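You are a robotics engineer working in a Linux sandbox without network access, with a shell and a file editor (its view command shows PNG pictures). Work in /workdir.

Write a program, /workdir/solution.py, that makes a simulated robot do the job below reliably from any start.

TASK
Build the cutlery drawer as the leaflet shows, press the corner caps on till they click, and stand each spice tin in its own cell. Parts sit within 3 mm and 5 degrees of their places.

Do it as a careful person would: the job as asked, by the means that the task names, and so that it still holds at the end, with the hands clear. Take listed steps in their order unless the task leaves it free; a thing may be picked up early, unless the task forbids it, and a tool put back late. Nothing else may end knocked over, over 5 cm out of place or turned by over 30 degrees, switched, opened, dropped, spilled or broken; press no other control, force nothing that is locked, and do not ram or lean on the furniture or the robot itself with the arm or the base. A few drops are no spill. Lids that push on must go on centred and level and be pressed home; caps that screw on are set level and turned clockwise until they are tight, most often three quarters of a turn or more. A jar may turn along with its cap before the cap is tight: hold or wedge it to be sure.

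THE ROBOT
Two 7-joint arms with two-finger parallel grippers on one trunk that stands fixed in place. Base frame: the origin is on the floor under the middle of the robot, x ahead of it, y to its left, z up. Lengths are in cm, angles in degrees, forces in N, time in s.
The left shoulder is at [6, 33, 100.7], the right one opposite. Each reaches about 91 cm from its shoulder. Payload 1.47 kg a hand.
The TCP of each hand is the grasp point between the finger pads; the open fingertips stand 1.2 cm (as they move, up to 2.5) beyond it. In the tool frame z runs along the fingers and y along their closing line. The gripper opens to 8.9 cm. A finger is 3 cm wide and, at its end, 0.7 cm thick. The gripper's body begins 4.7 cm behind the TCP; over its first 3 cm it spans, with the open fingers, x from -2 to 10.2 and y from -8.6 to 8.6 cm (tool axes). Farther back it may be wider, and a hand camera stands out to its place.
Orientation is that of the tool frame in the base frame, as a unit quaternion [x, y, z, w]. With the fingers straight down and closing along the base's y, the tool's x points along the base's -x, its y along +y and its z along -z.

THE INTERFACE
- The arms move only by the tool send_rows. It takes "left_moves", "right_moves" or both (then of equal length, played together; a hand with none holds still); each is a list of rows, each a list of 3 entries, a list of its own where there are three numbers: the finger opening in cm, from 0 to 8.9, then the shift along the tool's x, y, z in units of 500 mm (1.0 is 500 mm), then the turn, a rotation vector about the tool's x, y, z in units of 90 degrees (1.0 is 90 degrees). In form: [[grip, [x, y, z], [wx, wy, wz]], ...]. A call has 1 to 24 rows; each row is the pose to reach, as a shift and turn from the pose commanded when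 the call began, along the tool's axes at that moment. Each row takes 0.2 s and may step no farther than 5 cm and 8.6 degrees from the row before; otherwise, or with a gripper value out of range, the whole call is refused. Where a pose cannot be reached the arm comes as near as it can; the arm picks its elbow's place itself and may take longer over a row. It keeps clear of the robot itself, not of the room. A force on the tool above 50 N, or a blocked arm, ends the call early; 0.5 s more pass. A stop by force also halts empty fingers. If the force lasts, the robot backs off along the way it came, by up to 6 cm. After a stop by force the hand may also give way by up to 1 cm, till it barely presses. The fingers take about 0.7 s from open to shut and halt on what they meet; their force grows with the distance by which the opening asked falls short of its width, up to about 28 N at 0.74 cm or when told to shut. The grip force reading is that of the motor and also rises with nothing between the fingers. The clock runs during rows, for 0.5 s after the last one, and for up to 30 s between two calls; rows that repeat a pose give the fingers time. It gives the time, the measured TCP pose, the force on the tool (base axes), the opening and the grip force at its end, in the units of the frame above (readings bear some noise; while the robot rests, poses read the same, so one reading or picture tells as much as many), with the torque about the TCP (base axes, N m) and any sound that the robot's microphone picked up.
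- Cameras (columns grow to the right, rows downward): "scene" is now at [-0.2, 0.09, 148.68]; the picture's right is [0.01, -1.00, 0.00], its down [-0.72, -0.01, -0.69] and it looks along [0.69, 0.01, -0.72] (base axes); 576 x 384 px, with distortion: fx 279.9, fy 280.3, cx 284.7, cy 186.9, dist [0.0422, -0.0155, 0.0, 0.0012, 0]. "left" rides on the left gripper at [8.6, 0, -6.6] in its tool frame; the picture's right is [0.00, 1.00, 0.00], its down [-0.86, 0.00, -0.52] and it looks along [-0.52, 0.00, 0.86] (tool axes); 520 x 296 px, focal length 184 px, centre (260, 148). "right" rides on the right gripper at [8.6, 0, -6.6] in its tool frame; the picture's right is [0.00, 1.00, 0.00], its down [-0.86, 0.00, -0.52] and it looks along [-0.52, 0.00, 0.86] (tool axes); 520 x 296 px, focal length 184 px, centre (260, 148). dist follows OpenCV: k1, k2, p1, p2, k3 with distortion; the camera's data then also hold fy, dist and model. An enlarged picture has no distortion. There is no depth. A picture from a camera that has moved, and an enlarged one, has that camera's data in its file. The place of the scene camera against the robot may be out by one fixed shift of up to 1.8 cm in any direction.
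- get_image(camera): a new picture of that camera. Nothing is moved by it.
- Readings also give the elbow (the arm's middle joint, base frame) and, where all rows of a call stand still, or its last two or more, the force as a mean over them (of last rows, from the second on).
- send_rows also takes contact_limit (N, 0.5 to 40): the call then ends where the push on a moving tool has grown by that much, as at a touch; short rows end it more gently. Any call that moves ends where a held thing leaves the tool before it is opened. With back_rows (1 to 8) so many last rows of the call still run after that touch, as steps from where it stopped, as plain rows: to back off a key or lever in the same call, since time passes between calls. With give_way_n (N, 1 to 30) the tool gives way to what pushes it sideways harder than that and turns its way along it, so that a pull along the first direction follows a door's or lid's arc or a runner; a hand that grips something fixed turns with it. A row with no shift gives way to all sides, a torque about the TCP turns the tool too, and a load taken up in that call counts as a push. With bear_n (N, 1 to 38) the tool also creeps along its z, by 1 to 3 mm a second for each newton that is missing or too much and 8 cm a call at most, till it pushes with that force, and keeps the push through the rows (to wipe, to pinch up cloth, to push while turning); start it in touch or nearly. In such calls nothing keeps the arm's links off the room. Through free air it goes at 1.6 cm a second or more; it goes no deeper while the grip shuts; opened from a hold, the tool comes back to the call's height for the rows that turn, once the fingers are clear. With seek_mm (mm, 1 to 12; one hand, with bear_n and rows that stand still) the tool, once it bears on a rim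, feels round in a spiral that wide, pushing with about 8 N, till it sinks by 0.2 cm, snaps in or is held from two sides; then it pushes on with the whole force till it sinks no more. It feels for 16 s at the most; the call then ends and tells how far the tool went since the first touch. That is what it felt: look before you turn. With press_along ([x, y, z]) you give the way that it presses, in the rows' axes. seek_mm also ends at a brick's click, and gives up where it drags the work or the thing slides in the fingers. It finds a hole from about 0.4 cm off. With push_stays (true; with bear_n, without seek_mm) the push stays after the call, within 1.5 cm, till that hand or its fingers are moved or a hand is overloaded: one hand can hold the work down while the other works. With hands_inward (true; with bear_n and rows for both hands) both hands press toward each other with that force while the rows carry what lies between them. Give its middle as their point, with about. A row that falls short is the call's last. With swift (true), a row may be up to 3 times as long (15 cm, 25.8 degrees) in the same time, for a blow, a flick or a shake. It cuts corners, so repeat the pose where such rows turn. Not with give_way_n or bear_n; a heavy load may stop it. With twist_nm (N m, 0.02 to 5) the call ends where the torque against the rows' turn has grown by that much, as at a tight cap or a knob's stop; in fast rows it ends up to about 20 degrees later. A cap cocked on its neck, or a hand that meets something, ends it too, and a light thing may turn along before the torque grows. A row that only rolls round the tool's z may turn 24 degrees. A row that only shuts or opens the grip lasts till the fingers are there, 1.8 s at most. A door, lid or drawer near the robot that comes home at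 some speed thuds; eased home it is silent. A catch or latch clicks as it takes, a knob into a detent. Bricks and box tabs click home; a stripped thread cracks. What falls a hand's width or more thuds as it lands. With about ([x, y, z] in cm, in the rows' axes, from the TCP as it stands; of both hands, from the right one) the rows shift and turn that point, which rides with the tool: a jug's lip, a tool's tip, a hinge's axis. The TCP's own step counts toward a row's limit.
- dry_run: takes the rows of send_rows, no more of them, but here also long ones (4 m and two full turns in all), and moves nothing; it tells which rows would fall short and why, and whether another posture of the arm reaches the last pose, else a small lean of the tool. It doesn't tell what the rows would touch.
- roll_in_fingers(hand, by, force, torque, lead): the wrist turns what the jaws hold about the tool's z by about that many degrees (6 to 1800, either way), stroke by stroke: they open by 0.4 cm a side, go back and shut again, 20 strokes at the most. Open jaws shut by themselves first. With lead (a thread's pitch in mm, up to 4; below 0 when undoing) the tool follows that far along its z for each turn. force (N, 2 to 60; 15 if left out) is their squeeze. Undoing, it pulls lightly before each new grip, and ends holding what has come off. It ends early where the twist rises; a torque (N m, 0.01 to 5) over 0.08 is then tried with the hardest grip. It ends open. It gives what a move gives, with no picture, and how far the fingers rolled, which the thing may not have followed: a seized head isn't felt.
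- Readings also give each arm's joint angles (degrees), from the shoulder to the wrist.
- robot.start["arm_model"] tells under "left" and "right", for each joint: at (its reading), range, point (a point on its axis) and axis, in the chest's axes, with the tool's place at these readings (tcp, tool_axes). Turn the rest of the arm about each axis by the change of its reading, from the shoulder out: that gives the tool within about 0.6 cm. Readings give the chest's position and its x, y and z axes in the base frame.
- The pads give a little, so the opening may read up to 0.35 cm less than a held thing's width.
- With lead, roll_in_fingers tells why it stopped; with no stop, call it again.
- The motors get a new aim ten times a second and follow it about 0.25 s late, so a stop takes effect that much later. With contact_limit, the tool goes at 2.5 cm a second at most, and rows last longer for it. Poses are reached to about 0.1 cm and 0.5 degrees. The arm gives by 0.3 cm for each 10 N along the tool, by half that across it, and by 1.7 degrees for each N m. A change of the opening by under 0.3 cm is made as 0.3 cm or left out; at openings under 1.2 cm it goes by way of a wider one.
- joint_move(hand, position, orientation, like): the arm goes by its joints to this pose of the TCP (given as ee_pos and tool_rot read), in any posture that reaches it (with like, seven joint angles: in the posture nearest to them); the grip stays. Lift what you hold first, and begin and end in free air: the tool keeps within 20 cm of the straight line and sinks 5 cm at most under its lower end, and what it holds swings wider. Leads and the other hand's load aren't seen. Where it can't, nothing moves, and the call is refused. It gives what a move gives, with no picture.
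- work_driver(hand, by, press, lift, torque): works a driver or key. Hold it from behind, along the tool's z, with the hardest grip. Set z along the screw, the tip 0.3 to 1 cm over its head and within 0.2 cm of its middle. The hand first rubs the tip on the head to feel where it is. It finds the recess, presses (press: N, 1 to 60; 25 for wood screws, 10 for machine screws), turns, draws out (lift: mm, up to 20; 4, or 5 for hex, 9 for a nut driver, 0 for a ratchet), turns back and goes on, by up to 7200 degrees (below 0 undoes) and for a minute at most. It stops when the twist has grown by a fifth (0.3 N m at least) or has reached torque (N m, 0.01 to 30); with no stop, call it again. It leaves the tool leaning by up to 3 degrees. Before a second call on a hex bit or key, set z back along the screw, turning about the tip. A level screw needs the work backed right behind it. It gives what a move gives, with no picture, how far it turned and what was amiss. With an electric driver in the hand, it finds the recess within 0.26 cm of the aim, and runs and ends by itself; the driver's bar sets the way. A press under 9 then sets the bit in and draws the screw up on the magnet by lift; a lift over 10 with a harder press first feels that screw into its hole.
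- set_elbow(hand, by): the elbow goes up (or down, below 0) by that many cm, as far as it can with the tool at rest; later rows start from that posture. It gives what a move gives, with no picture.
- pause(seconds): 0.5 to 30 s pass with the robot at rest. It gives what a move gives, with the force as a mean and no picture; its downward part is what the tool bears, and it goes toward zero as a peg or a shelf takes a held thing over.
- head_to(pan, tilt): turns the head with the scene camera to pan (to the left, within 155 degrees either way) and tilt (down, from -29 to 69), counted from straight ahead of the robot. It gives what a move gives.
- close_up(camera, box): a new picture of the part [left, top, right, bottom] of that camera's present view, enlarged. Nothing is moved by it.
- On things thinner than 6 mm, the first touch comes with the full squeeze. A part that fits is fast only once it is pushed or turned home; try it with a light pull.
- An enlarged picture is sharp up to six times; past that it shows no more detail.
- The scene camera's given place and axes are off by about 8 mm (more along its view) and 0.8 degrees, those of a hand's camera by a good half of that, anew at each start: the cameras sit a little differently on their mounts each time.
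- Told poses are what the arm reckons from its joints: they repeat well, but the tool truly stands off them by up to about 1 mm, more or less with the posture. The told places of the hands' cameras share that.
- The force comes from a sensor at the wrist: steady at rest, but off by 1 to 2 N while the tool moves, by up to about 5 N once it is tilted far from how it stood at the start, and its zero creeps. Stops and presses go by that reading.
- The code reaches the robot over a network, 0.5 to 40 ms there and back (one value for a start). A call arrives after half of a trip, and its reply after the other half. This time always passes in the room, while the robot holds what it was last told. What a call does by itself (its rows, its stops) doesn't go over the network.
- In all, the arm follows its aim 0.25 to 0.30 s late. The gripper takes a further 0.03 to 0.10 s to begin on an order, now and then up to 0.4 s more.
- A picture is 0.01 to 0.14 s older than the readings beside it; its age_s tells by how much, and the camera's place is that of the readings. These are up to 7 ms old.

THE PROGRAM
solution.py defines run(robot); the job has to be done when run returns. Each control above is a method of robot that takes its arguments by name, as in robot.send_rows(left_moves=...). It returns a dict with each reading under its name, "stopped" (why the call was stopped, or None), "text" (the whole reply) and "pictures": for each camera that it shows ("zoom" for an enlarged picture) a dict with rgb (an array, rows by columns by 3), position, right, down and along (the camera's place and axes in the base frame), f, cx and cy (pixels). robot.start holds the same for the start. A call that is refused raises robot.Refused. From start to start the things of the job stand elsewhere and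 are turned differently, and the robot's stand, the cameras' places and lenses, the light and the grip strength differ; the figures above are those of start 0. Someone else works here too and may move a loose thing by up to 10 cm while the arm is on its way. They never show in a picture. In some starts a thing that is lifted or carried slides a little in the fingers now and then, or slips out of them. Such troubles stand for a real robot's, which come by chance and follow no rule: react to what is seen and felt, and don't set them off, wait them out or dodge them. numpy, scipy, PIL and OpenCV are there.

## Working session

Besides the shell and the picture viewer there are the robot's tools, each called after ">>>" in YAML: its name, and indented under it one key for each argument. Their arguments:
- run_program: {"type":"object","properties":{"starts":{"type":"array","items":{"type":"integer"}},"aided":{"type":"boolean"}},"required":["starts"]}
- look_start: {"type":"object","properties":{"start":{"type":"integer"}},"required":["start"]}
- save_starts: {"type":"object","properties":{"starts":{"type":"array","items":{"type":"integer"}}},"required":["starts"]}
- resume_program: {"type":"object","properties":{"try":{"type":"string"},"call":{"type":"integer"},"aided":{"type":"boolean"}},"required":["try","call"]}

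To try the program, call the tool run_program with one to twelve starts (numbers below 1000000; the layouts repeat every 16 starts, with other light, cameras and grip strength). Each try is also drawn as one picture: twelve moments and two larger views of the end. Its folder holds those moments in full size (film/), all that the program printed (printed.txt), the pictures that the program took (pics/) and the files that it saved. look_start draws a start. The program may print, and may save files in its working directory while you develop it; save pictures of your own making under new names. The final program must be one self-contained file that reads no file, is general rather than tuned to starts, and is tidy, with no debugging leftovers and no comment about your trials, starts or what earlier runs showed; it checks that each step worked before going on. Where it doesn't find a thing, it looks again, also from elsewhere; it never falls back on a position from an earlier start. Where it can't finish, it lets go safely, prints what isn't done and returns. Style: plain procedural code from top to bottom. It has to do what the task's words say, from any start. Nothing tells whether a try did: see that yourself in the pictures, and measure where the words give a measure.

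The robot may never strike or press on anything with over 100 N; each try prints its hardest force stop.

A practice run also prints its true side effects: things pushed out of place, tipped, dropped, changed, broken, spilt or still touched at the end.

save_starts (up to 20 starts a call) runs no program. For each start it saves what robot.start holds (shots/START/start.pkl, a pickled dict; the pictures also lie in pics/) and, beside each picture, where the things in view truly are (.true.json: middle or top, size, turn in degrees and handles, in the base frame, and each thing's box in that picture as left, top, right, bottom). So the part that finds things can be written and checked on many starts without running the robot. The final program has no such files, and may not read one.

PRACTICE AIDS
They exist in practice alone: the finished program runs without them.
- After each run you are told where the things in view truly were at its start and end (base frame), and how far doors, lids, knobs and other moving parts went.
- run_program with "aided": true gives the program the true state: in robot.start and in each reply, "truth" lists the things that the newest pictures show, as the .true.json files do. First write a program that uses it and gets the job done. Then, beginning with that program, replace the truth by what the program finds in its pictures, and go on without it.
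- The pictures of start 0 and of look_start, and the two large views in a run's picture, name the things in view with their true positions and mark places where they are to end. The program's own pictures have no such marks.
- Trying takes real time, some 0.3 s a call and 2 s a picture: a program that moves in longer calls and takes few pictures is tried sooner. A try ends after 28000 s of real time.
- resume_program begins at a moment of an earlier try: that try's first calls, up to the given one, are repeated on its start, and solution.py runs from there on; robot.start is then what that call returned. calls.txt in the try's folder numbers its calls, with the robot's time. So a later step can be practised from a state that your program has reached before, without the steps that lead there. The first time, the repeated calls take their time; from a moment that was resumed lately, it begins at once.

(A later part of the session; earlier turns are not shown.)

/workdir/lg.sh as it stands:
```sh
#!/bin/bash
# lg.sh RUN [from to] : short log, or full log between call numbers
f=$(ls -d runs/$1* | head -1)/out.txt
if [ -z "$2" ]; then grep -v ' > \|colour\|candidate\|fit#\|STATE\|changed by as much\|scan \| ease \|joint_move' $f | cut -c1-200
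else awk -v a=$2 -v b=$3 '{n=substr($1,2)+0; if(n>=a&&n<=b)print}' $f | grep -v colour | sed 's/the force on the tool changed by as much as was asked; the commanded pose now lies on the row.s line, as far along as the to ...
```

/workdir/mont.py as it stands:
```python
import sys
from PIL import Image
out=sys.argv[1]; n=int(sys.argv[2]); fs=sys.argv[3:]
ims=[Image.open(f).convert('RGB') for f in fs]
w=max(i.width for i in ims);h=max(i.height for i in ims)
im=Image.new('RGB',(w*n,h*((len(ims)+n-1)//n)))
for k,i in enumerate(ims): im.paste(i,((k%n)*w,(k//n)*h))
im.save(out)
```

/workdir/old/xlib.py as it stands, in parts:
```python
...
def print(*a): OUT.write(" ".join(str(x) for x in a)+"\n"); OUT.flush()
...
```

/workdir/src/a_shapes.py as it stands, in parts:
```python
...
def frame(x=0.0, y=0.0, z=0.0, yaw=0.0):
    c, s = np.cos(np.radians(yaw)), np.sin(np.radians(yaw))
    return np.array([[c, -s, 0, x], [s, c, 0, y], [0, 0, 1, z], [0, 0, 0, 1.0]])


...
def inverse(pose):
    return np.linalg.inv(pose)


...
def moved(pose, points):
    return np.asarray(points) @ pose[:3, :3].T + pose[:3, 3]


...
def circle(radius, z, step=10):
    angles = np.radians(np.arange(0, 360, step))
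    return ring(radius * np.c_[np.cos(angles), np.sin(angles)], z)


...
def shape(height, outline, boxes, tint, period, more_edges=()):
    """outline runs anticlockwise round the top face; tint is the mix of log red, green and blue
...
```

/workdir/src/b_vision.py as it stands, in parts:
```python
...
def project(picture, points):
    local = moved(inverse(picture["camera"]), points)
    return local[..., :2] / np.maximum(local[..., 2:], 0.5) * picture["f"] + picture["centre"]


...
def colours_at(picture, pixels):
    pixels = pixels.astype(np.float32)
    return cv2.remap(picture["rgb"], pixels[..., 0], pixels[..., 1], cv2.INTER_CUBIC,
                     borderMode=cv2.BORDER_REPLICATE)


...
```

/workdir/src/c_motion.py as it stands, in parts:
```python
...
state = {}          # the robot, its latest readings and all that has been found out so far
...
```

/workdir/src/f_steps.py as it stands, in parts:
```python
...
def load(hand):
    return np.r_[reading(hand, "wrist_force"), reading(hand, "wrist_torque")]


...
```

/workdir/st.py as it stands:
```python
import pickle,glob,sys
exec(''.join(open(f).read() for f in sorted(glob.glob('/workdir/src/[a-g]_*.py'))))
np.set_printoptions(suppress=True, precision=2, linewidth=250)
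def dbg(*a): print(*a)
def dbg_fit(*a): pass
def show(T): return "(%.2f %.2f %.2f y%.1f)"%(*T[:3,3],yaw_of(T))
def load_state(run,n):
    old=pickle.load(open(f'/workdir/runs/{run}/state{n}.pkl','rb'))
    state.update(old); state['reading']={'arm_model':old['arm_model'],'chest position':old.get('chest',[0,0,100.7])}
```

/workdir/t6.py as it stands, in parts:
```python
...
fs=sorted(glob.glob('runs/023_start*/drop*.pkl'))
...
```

View /workdir/m3.png

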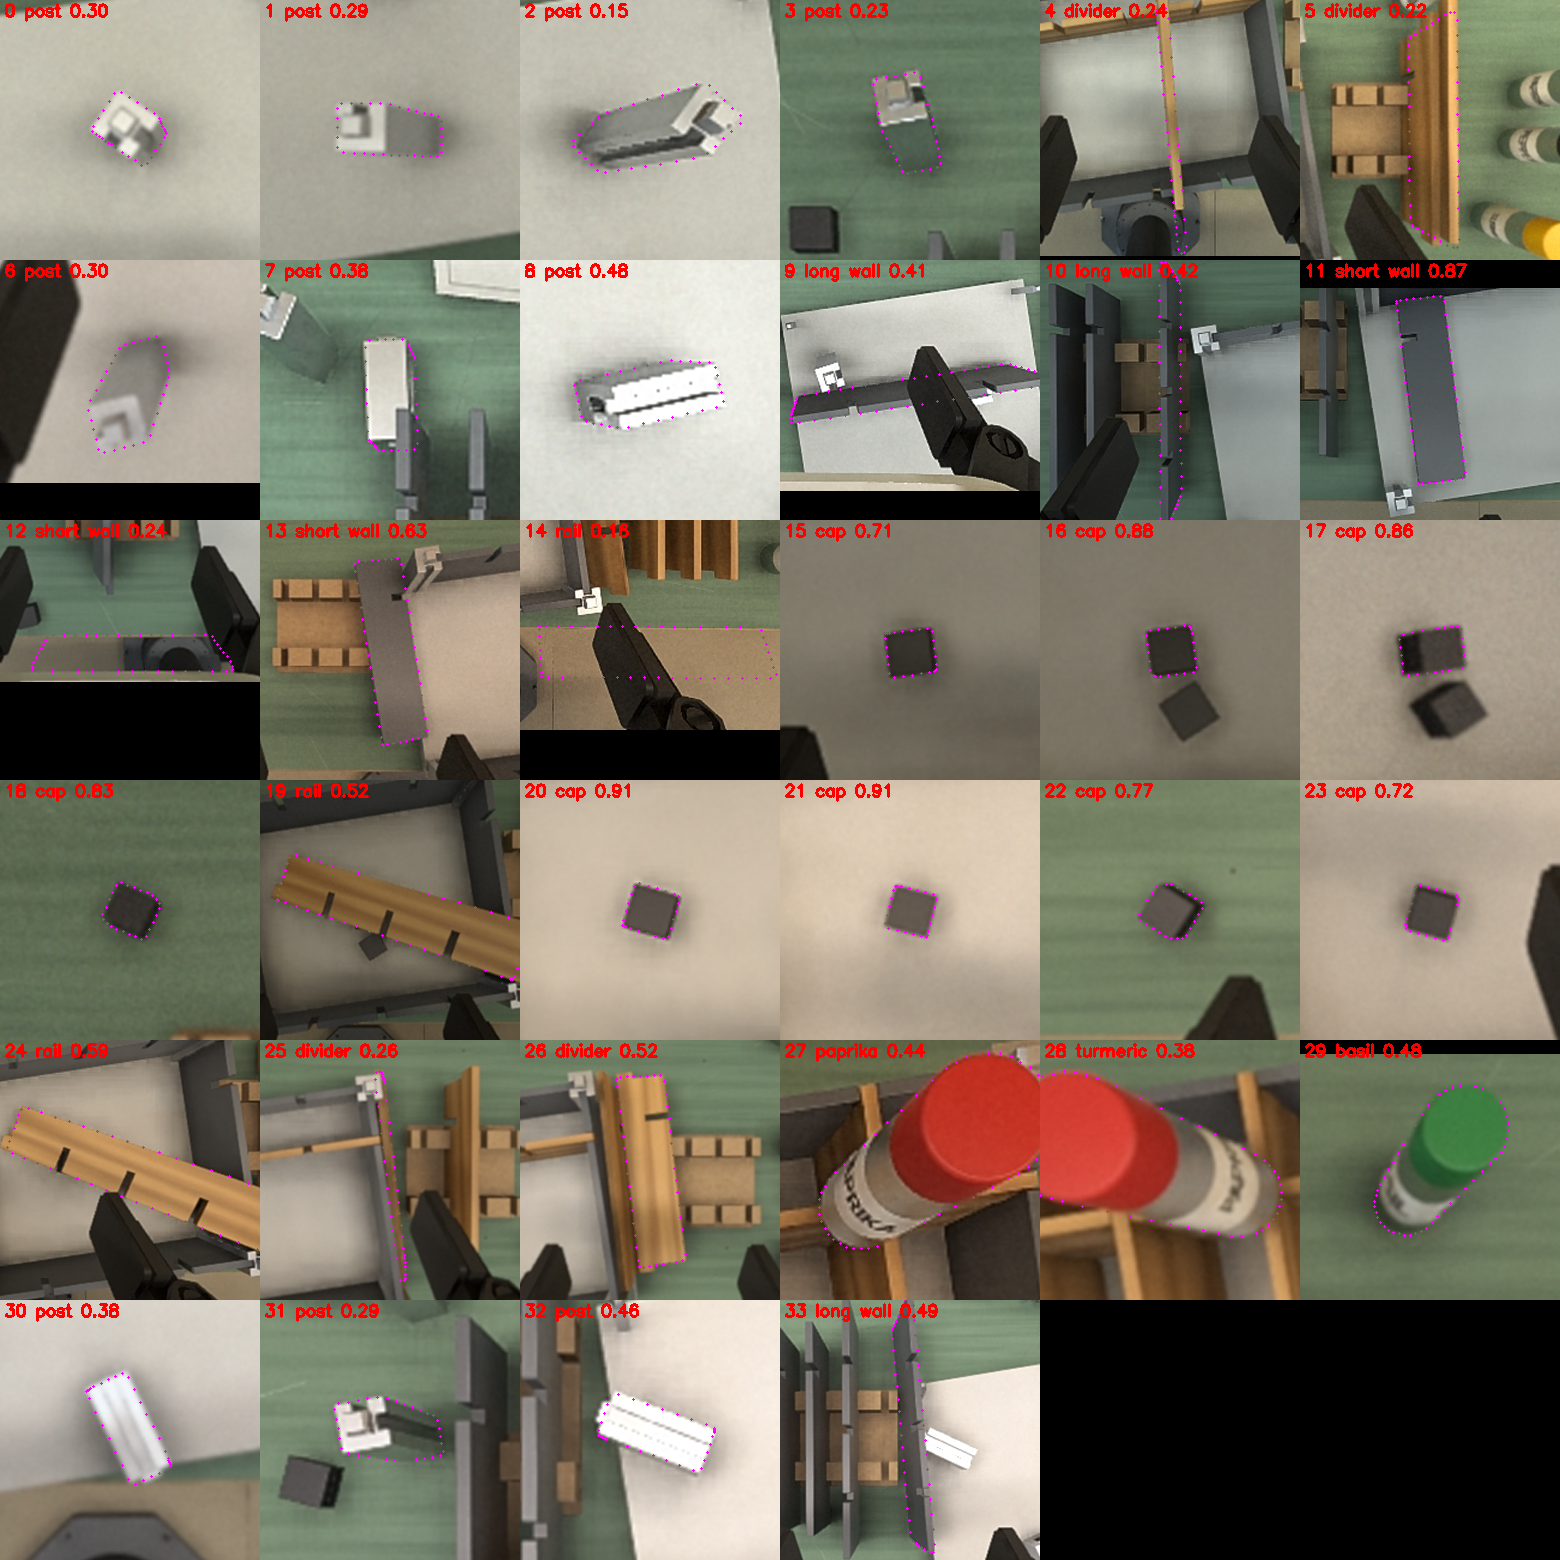

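```bash
cd /workdir
cat > t5.py <<'E'
from t6 import *
kind,hand,spot,pics,truth,st,am=pickle.load(open(fs[29],'rb')); state.update(st)
ims=[]
for v in (1,3,5,7):
    p=pics[v]; z=2; pose=frame(86.5,-27.9,74.03)
    im=cv2.resize(np.ascontiguousarray(p['rgb'][...,::-1]),None,fx=z,fy=z,interpolation=cv2.INTER_CUBIC)
    e=moved(inverse(pose),p['camera'][:3,3]); d=e[:2]/np.linalg.norm(e[:2])*2.2
    zs=np.arange(0,8.1,.25); print(v,e, colours_at(dict(p,rgb=p['rgb'].astype(np.float32)),project(p,moved(pose,[(*d,h) for h in zs]))[None])[0][:,0].round().astype(int))
    for h in range(9):
        u,w=(project(p,moved(pose,[*d,h]))+.5)*z-.5; cv2.circle(im,(int(u),int(w)),1,(255,0,255),-1)
    u,w=np.clip(project(p,moved(pose,[0,0,4]))*z,0,im.shape[1::-1]).astype(int); ims.append(cv2.copyMakeBorder(im,150,150,150,150,0)[w:w+300,u:u+300])
cv2.imwrite('m1.png',np.hstack(ims))
E
python3 t5.py; grep -h "picked" runs/022_start6/out.txt | head -30; grep -A2 "picked long wall\|picked rail\|picked paprika" runs/022_start6/out.txt | cut -c1-200
```

```text
1 [-14.53  12.07  30.89] [ 71  67  57  56  59  64  65  78 133 141 140  98 156 158 156 159 158 156 116  72  74  74  75  74  75  55  34  34  33  34  34  36  54]
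3 [-6.58 22.12 30.85] [ 52  47  57  54  55  54  61  95 129 135 113  97  67 145  65 151 147 147  84  73  74  74  73  73  72  39  31  30  33  32  32  35  74]
5 [-0.58 12.08 30.87] [ 43  40  44  46  48  50  63  92 113 118 103 103 109  63  85 138 148 137  85  64  64  64  64  59  57  43  35  33  32  34  34  37  57]
7 [-6.5   2.07 30.86] [ 89  87  82  77  75  80  94 111 130 140 147 151 155 160 165 168 166 154 130 100  82  74  75  74  71  65  61  55  53  52  48  46  53]
[120 126s] picked post 2.6 28.1
[136 155s] picked post 2.6 28.0
[170 198s] picked post 2.6 27.6
[200 236s] picked post 2.6 28.0
[229 273s] picked post 2.6 28.1
[257 308s] picked long wall 0.8 27.9
[287 350s] picked long wall 0.8 27.9
[316 394s] picked long wall 0.8 27.9
[355 440s] picked long wall 0.8 27.8
[395 487s] picked short wall 0.8 28.2
[423 527s] picked short wall 0.8 28.2
[451 566s] picked short wall 0.8 28.1
[481 611s] picked short wall 0.8 27.3
[523 657s] picked short wall 0.8 27.7
[565 708s] picked cap 2.79 28.0
[581 736s] picked cap 2.79 28.4
[613 773s] picked cap 2.79 27.9
[644 814s] picked cap 2.79 27.9
[672 849s] picked cap 2.79 27.7
[699 880s] picked rail 0.8 28.2
[728 922s] picked rail 0.8 28.1
[767 970s] picked divider 0.8 28.4
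[807 1015s] picked divider 0.8 28.1
[847 1060s] picked divider 0.8 28.2
[874 1098s] picked divider 0.8 27.9
[918 1146s] picked paprika 4.33 28.0
[949 1188s] picked turmeric 4.37 28.1
[980 1228s] picked basil 4.37 28.1
[1010 1269s] picked pepper 4.37 28.2
[257 308s] picked long wall 0.8 27.9
[258 310s]       > left 4 [68.74 20.41 83.02] [-0.18 35.89 -0.18] e [-0.06  0.11 -0.08] [ 0.21 -0.11 -0.18] 0.80 [2.4, 0.6, -1.1] [-0.07, 0.29, -0.06] [ 30  30 -19 119  -6  -3  22]
[259 314s]       > left 19 [66.38  1.46 91.78] [-81.51  36.21   0.13] e [-0.02  0.06 -0.02] [0.02 0.21 0.12] 0.80 [1.4, 1.0, -1.0] [-0.1, 0.17, -0.14] [-13  41  44  90   8  40 -68]
--
[287 350s] picked long wall 0.8 27.9
[288 352s]       > left 4 [68.87 20.4  83.11] [-0.76 36.11  0.13] e [-0.03  0.    0.01] [-0.1   0.11  0.13] 0.80 [2.6, 0.7, -1.0] [-0.09, 0.32, -0.06] [ 27  30 -18 118 -16  -3  30]
[289 358s]       > left 19 [66.48  1.27 91.91] [-81.27  35.87   0.41] e [-0.02 -0.03  0.01] [-0.02 -0.24  0.41] 0.80 [1.5, 0.9, -1.0] [-0.07, 0.18, -0.15] [-17  44  50  90  -1  40 -63]
--
[316 394s] picked long wall 0.8 27.9
[317 395s]       > left 4 [68.93 20.47 83.05] [-0.45 35.89 -0.09] e [ 0.03  0.07 -0.05] [-0.05 -0.11 -0.09] 0.80 [2.6, 0.8, -1.1] [-0.1, 0.3, -0.08] [ 24  30 -16 117 -24  -2  37]
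[318 399s]       > left 19 [66.58  1.42 91.87] [-81.45  35.96   0.21] e [-0.02  0.02 -0.03] [-0.18  0.07  0.21] 0.80 [1.5, 0.8, -1.2] [-0.08, 0.17, -0.14] [-20  47  54  90  -7  41 -60]
--
[355 440s] picked long wall 0.8 27.8
[356 442s]       > left 4 [68.81 24.32 83.08] [-0.54 36.    0.18] e [ 0.01  0.02 -0.02] [-0.13 -0.    0.18] 0.80 [2.7, 0.7, -1.1] [-0.08, 0.33, -0.07] [ 19  29 -13 120 -17  -4  26]
[357 446s]       > left 19 [52.14 -2.35 91.76] [-81.33  35.97   0.34] e [ 0.04  0.05 -0.04] [-0.04 -0.03  0.34] 0.80 [1.6, 0.6, -1.2] [-0.06, 0.19, -0.15] [-32  29  68 122   4  23 -57]
--
[699 880s] picked rail 0.8 28.2
[700 881s]       > right 4 [ 68.94 -22.16  83.24] [-0.18 36.11 -0.18] e [0.04 0.04 0.04] [-0.    0.11 -0.18] 0.80 [0.1, -1.1, -0.8] [0.11, 0.03, 0.11] [-20  33  29 110 -82  16  76]
[701 886s]       > right 22 [66.45 -0.6  91.52] [98.15 35.85  0.09] e [0.05 0.   0.02] [-0.38 -0.26  0.09] 0.80 [-0.6, -1.3, -0.3] [0.09, -0.07, -0.05] [-23  71  79  73 -38  64 -60]
--
[728 922s] picked rail 0.8 28.1
[729 924s]       > right 4 [ 69.03 -22.21  83.25] [-0.59 36.11 -0.05] e [ 0.03 -0.01  0.05] [-0.13  0.11 -0.05] 0.80 [0.2, -1.0, -1.0] [0.12, 0.03, 0.1] [-20  34  30 110 -82  16  76]
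[730 928s]       > right 22 [66.65 -0.68 91.44] [98.69 36.21  0.06] e [ 0.05  0.02 -0.06] [0.02 0.1  0.06] 0.80 [-0.5, -1.2, -0.4] [0.09, -0.07, -0.04] [-23  72  79  72 -38  65 -60]
--
[918 1146s] picked paprika 4.33 28.0
[919 1148s]       > right 4 [ 71.48 -44.16  86.  ] [20.03 49.94 -0.18] e [-0.02  0.04  0.  ] [ 0.22 -0.06 -0.18] 4.33 [-0.4, -0.7, -0.2] [0.06, 0.02, 0.09] [-65  50  53 114 -30  -4 -26]
[920 1152s]       > right 20 [68.33  8.12 92.44] [38.59 49.89  0.08] e [-0.07  0.02  0.04] [-0.07 -0.13  0.08] 4.33 [-0.9, -1.4, -0.1] [0.08, -0.04, 0.07] [ 22  36  12 100  -7  -5  -3]
```

View /workdir/m1.png

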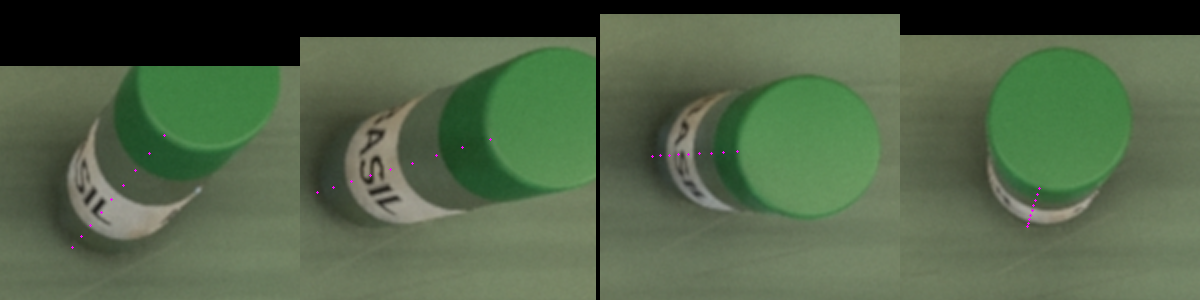

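```bash
cd /workdir && grep -h -B4 DROPPED runs/02[23]_*/out.txt | cut -c1-210 | head -40; cat runs/02[23]_*/out.txt | grep '  ! ' | sed 's/^[^!]*//; s/[0-9.-]\+/N/g' | cut -c1-230 | sort | uniq -c | sort -rn | head -12
```

```text
[228 278s]       > left 4 [90.37 37.79 82.89] [34.3  49.95  0.2 ] e [-0.03 -0.01 -0.01] [-0.31 -0.05  0.2 ] 2.59 [0.0, -0.1, -0.2] [-0.01, 0.04, 0.0] [  8  72 -18  47 -34  27  68]
[229 280s]    ! send_rows ['stopped in row 5 (left hand): the held thing left the tool; the commanded pose is now the measured one']
[229 280s]       > left 24 [89.36 36.75 91.5 ] [27.14 50.03  0.1 ] e [0. 0. 0.] [0. 0. 0.] 0.00 [0.2, -0.2, 0.4] [0.0, 0.07, 0.04] [  6  56 -10  60 -38  23  60]
[229 280s] SETBACK back left post the left arm was stopped: stopped in row 5 (left hand): the held thing left the tool; the commanded pose is now the measured one
[229 280s] DROPPED
--
[741 917s]    ! send_rows ['stopped in row 6 (right hand): the held thing left the tool; the commanded pose is now the measured one']
[741 917s]       > right 6 [ 70.29 -30.2   87.08] [-0.13 36.11  0.04] e [0. 0. 0.] [0. 0. 0.] 0.00 [0.6, 0.2, 0.5] [-0.01, 0.08, 0.0] [-14  26  13 115 -44   5  39]
[741 917s] SETBACK middle divider the right arm was stopped: stopped in row 6 (right hand): the held thing left the tool; the commanded pose is now the measured one
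[742 918s]       > left 1 [59.97 46.03 98.9 ] [ 0.25 15.17 -0.15] e [-0.03  0.03 -0.1 ] [ 0.25  0.17 -0.15] 5.04 [0.1, -0.3, 0.2] [0.03, 0.02, 0.01] [ 52  15 -72 111  24  52 -31]
[742 918s] DROPPED
--
[525 651s]       > left 4 [76.37 49.17 80.16] [-4.18 19.95 -0.08] e [-0.03 -0.03 -0.04] [ 0.31 -0.05 -0.08] 2.81 [-0.5, -1.0, 1.4] [0.16, -0.01, 0.05] [ -2  50 -16  79  31  36 -37]
[526 654s]    ! send_rows ['heard: thud', 'stopped in row 12 (left hand): the held thing left the tool; the commanded pose is now the measured one']
[526 654s]       > left 24 [66.47 21.77 91.48] [-38.14  20.13  -0.11] e [0. 0. 0.] [0. 0. 0.] 0.00 [-0.3, -0.4, 1.7] [0.11, 0.02, 0.02] [ 17  20 -10 106  22  38 -45]
[526 654s] SETBACK front right cap the left arm was stopped: stopped in row 12 (left hand): the held thing left the tool; the commanded pose is now the measured one
[526 654s] DROPPED
--
[548 686s]       > left 4 [53.55 44.82 80.23] [73.92 20.08 -0.13] e [-0.05  0.02  0.03] [-0.1   0.08 -0.13] 2.81 [0.2, -1.3, 0.5] [0.15, 0.02, 0.02] [ 16  17 -26 131 -24  27  87]
[549 688s]    ! send_rows ['heard: thud', 'stopped in row 12 (left hand): the held thing left the tool; the commanded pose is now the measured one']
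[549 688s]       > left 24 [53.64 24.53 91.51] [20.32 20.17  0.25] e [0. 0. 0.] [0. 0. 0.] 0.00 [-0.1, -1.0, 1.6] [0.11, 0.05, 0.04] [ 28  -3 -14 135 -22  33  51]
[549 688s] SETBACK front right cap the left arm was stopped: stopped in row 12 (left hand): the held thing left the tool; the commanded pose is now the measured one
[549 688s] DROPPED
--
[475 602s]       > left 4 [73.21 53.2  80.16] [-14.82  19.85   0.03] e [0.01 0.   0.06] [-0.1  -0.15  0.03] 2.80 [0.1, 0.5, -0.6] [-0.07, -0.01, -0.04] [-13  46  -8  83  27  37 -52]
[476 606s]    ! send_rows ['heard: thud', 'stopped in row 21 (left hand): the held thing left the tool; the commanded pose is now the measured one']
[476 606s]       > left 24 [ 54.12 -10.88  91.4 ] [-79.6   19.77  -0.17] e [0. 0. 0.] [0. 0. 0.] 0.00 [-0.5, 0.4, 0.0] [-0.08, -0.06, 0.02] [ 29  28  12  94  11  44 -48]
[476 606s] SETBACK front right cap the left arm was stopped: stopped in row 21 (left hand): the held thing left the tool; the commanded pose is now the measured one
[476 606s] DROPPED
    158 ! send_rows ["stopped in row N (left hand): the force on the tool changed by as much as was asked; the commanded pose now lies on the row's line, as far along as the tool got"]
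     65 ! send_rows ["stopped in row N (right hand): the force on the tool changed by as much as was asked; the commanded pose now lies on the row's line, as far along as the tool got"]
     64 ! send_rows ['stops so far: N, the hardest at N N']
     18 ! send_rows ['heard: snap']
     14 ! send_rows ['right hand out of reach, approached as far as the arm can: row N (row N: the arm is stretched; short by N cm and N degrees)']
      4 ! send_rows ['right hand out of reach, approached as far as the arm can: row N (row N: joint N at its end (N is at the shoulder); short by N cm and N degrees)']
      4 ! send_rows ['right hand out of reach, approached as far as the arm can: row N (row N: joint N at its end (N is at the shoulder); short by N cm and N degrees)', 'stops so far: N, the hardest at N N']
      4 ! send_rows ['heard: thud']
      3 ! send_rows ['heard: thud', 'stopped in row N (left hand): the held thing left the tool; the commanded pose is now the measured one']
      2 ! send_rows ['stopped in row N (left hand): the held thing left the tool; the commanded pose is now the measured one']
      1 ! send_rows ['stops so far: N, the hardest at N N', 'stopped in row N (right hand): the force on the tool passed its limit at N N (the readings are from after the stop); the commanded pose is now the measured one']
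      1 ! send_rows ['stops so far: N, the hardest at N N', 'stopped in row N (right hand): the arm was blocked; the commanded pose is now the measured one']
```

```bash
cd /workdir && grep -h -B70 "does not go in" runs/023_start1/out.txt | grep -v ' > ' | cut -c1-150 | tail -22
```

```text
[288 362s] locate back wall [ 0.11  0.02  0.12 -0.   -0.09 -0.09] 0.97
[288 362s] STATE saved front wall
[288 362s] plan long wall (69.40 24.19 74.37 y-0.0) 3.19 left [-0.59  0.    5.79] [-0.1 36.   0.1] [-81.01  36.    -0.  ] True
[293 368s]    fit#67 long wall (69.39 24.19 74.37 y-0.0) d [-0.01 -0.    0.   -0.01 -0.    0.02] 1.00 [1. 1.]
[296 372s] picked long wall 0.8 28.1
[299 379s]    fit#68 held long wall (52.47 -2.94 85.90 y-81.2) d [ 0.   -0.01 -0.18  0.    0.   -0.04] 1.00 []
[299 379s] hold long wall 0.18 1.00
[301 379s]    fit#69 drawer (64.77 -0.97 73.94 y9.1) d [-0.04 -0.05 -0.02 -0.    0.    0.06] 0.99 []
[304 382s] lined up [ 0.   -0.05  0.02  0.05  0.06  0.3 ]
[305 384s]    ease 6.52 [ 0.08 -0.11  0.3 ] [0.03 0.04 0.01] [ 0.03 -0.05] 0
[306 385s]    ease 6.21 [-0.13 -0.18  0.7 ] [0.01 0.07 0.  ] [ 0.03 -0.03] 0
[307 386s]    ease 6.07 [0.72 0.09 1.9 ] [ 0.01  0.23 -0.01] [-0.03 -0.02] 0
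[308 390s]    ease 6.02 [-0.11 -0.08  0.6 ] [-0.    0.04  0.01] [ 0.02 -0.02] 1
[309 391s]    ease 5.85 [0.51 0.02 2.1 ] [ 0.01  0.19 -0.01] [ 0.01 -0.03] 0
[310 395s]    ease 5.80 [-0.05 -0.3   0.6 ] [0.03 0.08 0.04] [ 0.04 -0.06] 1
[311 396s]    ease 5.62 [ 0.64 -0.41  1.8 ] [0.03 0.21 0.06] [-0.    0.01] 0
[312 400s]    ease 5.60 [-0.11 -0.08 -0.  ] [ 0.03 -0.01  0.02] [ 0.02 -0.05] 1
[313 401s]    ease 5.34 [ 0.84 -0.44  2.1 ] [0.   0.2  0.04] [-0.02 -0.02] 0
[314 404s]    ease 5.30 [ 0.56 -0.29  1.2 ] [0.07 0.13 0.01] [-0.03  0.03] 1
[315 409s]    ease 5.34 [ 0.15 -0.33 -0.  ] [0.03 0.02 0.01] [0.04 0.  ] 2
[316 410s]    ease 4.72 [0.75 0.28 2.2 ] [ 0.    0.2  -0.01] [ 0.   -0.01] 0
[316 410s] SETBACK front wall it does not go in
```

```bash
cd /workdir && ./lg.sh 023_start1 316 350 | grep -v ' > ' | cut -c1-150; grep "locate.*post" runs/023_start1/out.txt; python3 mont.py m1.png 1 runs/023_start1/fit069.jpg runs/023_start1/fit068.jpg
```

```text
[316 410s] ease 4.72 [0.75 0.28 2.2 ] [ 0. 0.2 -0.01] [ 0. -0.01] 0
[316 410s] SETBACK front wall it does not go in
[321 425s] ! send_rows ["stopped in row 13 (left hand): TOUCH"]
[321 425s] set_down -0.02 [ 0.6 -0.5 1.7]
[327 434s] fit#70 drawer (64.79 -0.94 73.97 y8.9) d [ 0.02 0.03 0. -0. -0. -0.13] 0.99 []
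[327 434s] STATE saved front wall
[329 436s] candidate short wall 0.65 (69.30 28.19 74.37 y0.0)
[331 436s] fit#71 short wall (69.41 28.17 74.37 y-0.1 lean0.3) d [ 0.12 -0.02 -0. -0.35 -0. -0.05] 0.99 [1. 1.]
[331 436s] candidate long wall 0.60 (69.30 24.19 74.37 y0.0)
[333 436s] fit#72 long wall (69.38 24.20 74.36 y-0.0) d [ 0.09 0.01 -0. -0.13 -0. -0.01] 1.00 [1. 1.]
[333 436s] scan 69.40 24.19 [('short wall', '(69.41 28.17 74.37 y-0.1 lean0.3)'), ('long wall', '(69.38 24.20 74.36 y-0.0)')]
[333 436s] plan long wall (69.38 24.20 74.36 y-0.0) 3.15 left [-0.59 0. 5.79] [ 0.09 36. -0.16] [-81.08 36. 0. ] True
[337 439s] fit#73 long wall (69.31 24.20 74.36 y0.0) d [-0.07 -0.01 -0. 0.1 0. 0.04] 1.00 [1. 1.]
[340 444s] picked long wall 0.8 27.8
[343 451s] fit#74 held long wall (52.38 -2.90 85.98 y-81.0 lean0.4) d [ 0. -0. -0.11 0. 0. -0.02] 0.75 []
[343 451s] hold long wall 0.11 0.75
[345 451s] fit#75 drawer (64.81 -0.93 73.92 y9.0) d [ 0.02 0.01 -0.05 -0. -0. 0.05] 0.97 []
[347 453s] lined up [-0.06 0.05 -0. -0.2 0.04 0.09]
[348 454s] ease 6.55 [-0.14 0.43 0.4 ] [-0.06 0.02 -0.02] [-0.03 0.07] 0
[349 456s] ease 6.24 [-0.18 0.13 0.6 ] [-0.01 0. 0. ] [-0.03 0.08] 0
[350 457s] ease 6.15 [-0.53 0.49 1.6 ] [-0.02 -0.12 -0.02] [-0.04 0.1 ] 0
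[163 201s] locate back right post [-0.   -0.02 -0.01 -0.01 -0.01  0.34] 1.00
[195 244s] locate front right post [-0.04  0.   -0.01 -0.04 -0.02 -0.4 ] 1.00
[223 281s] locate front left post [ 0.07  0.04  0.05 -0.    0.    0.2 ] 1.00
[251 318s] locate back left post [ 0.02  0.05  0.01  0.01 -0.01 -0.42] 1.00
```

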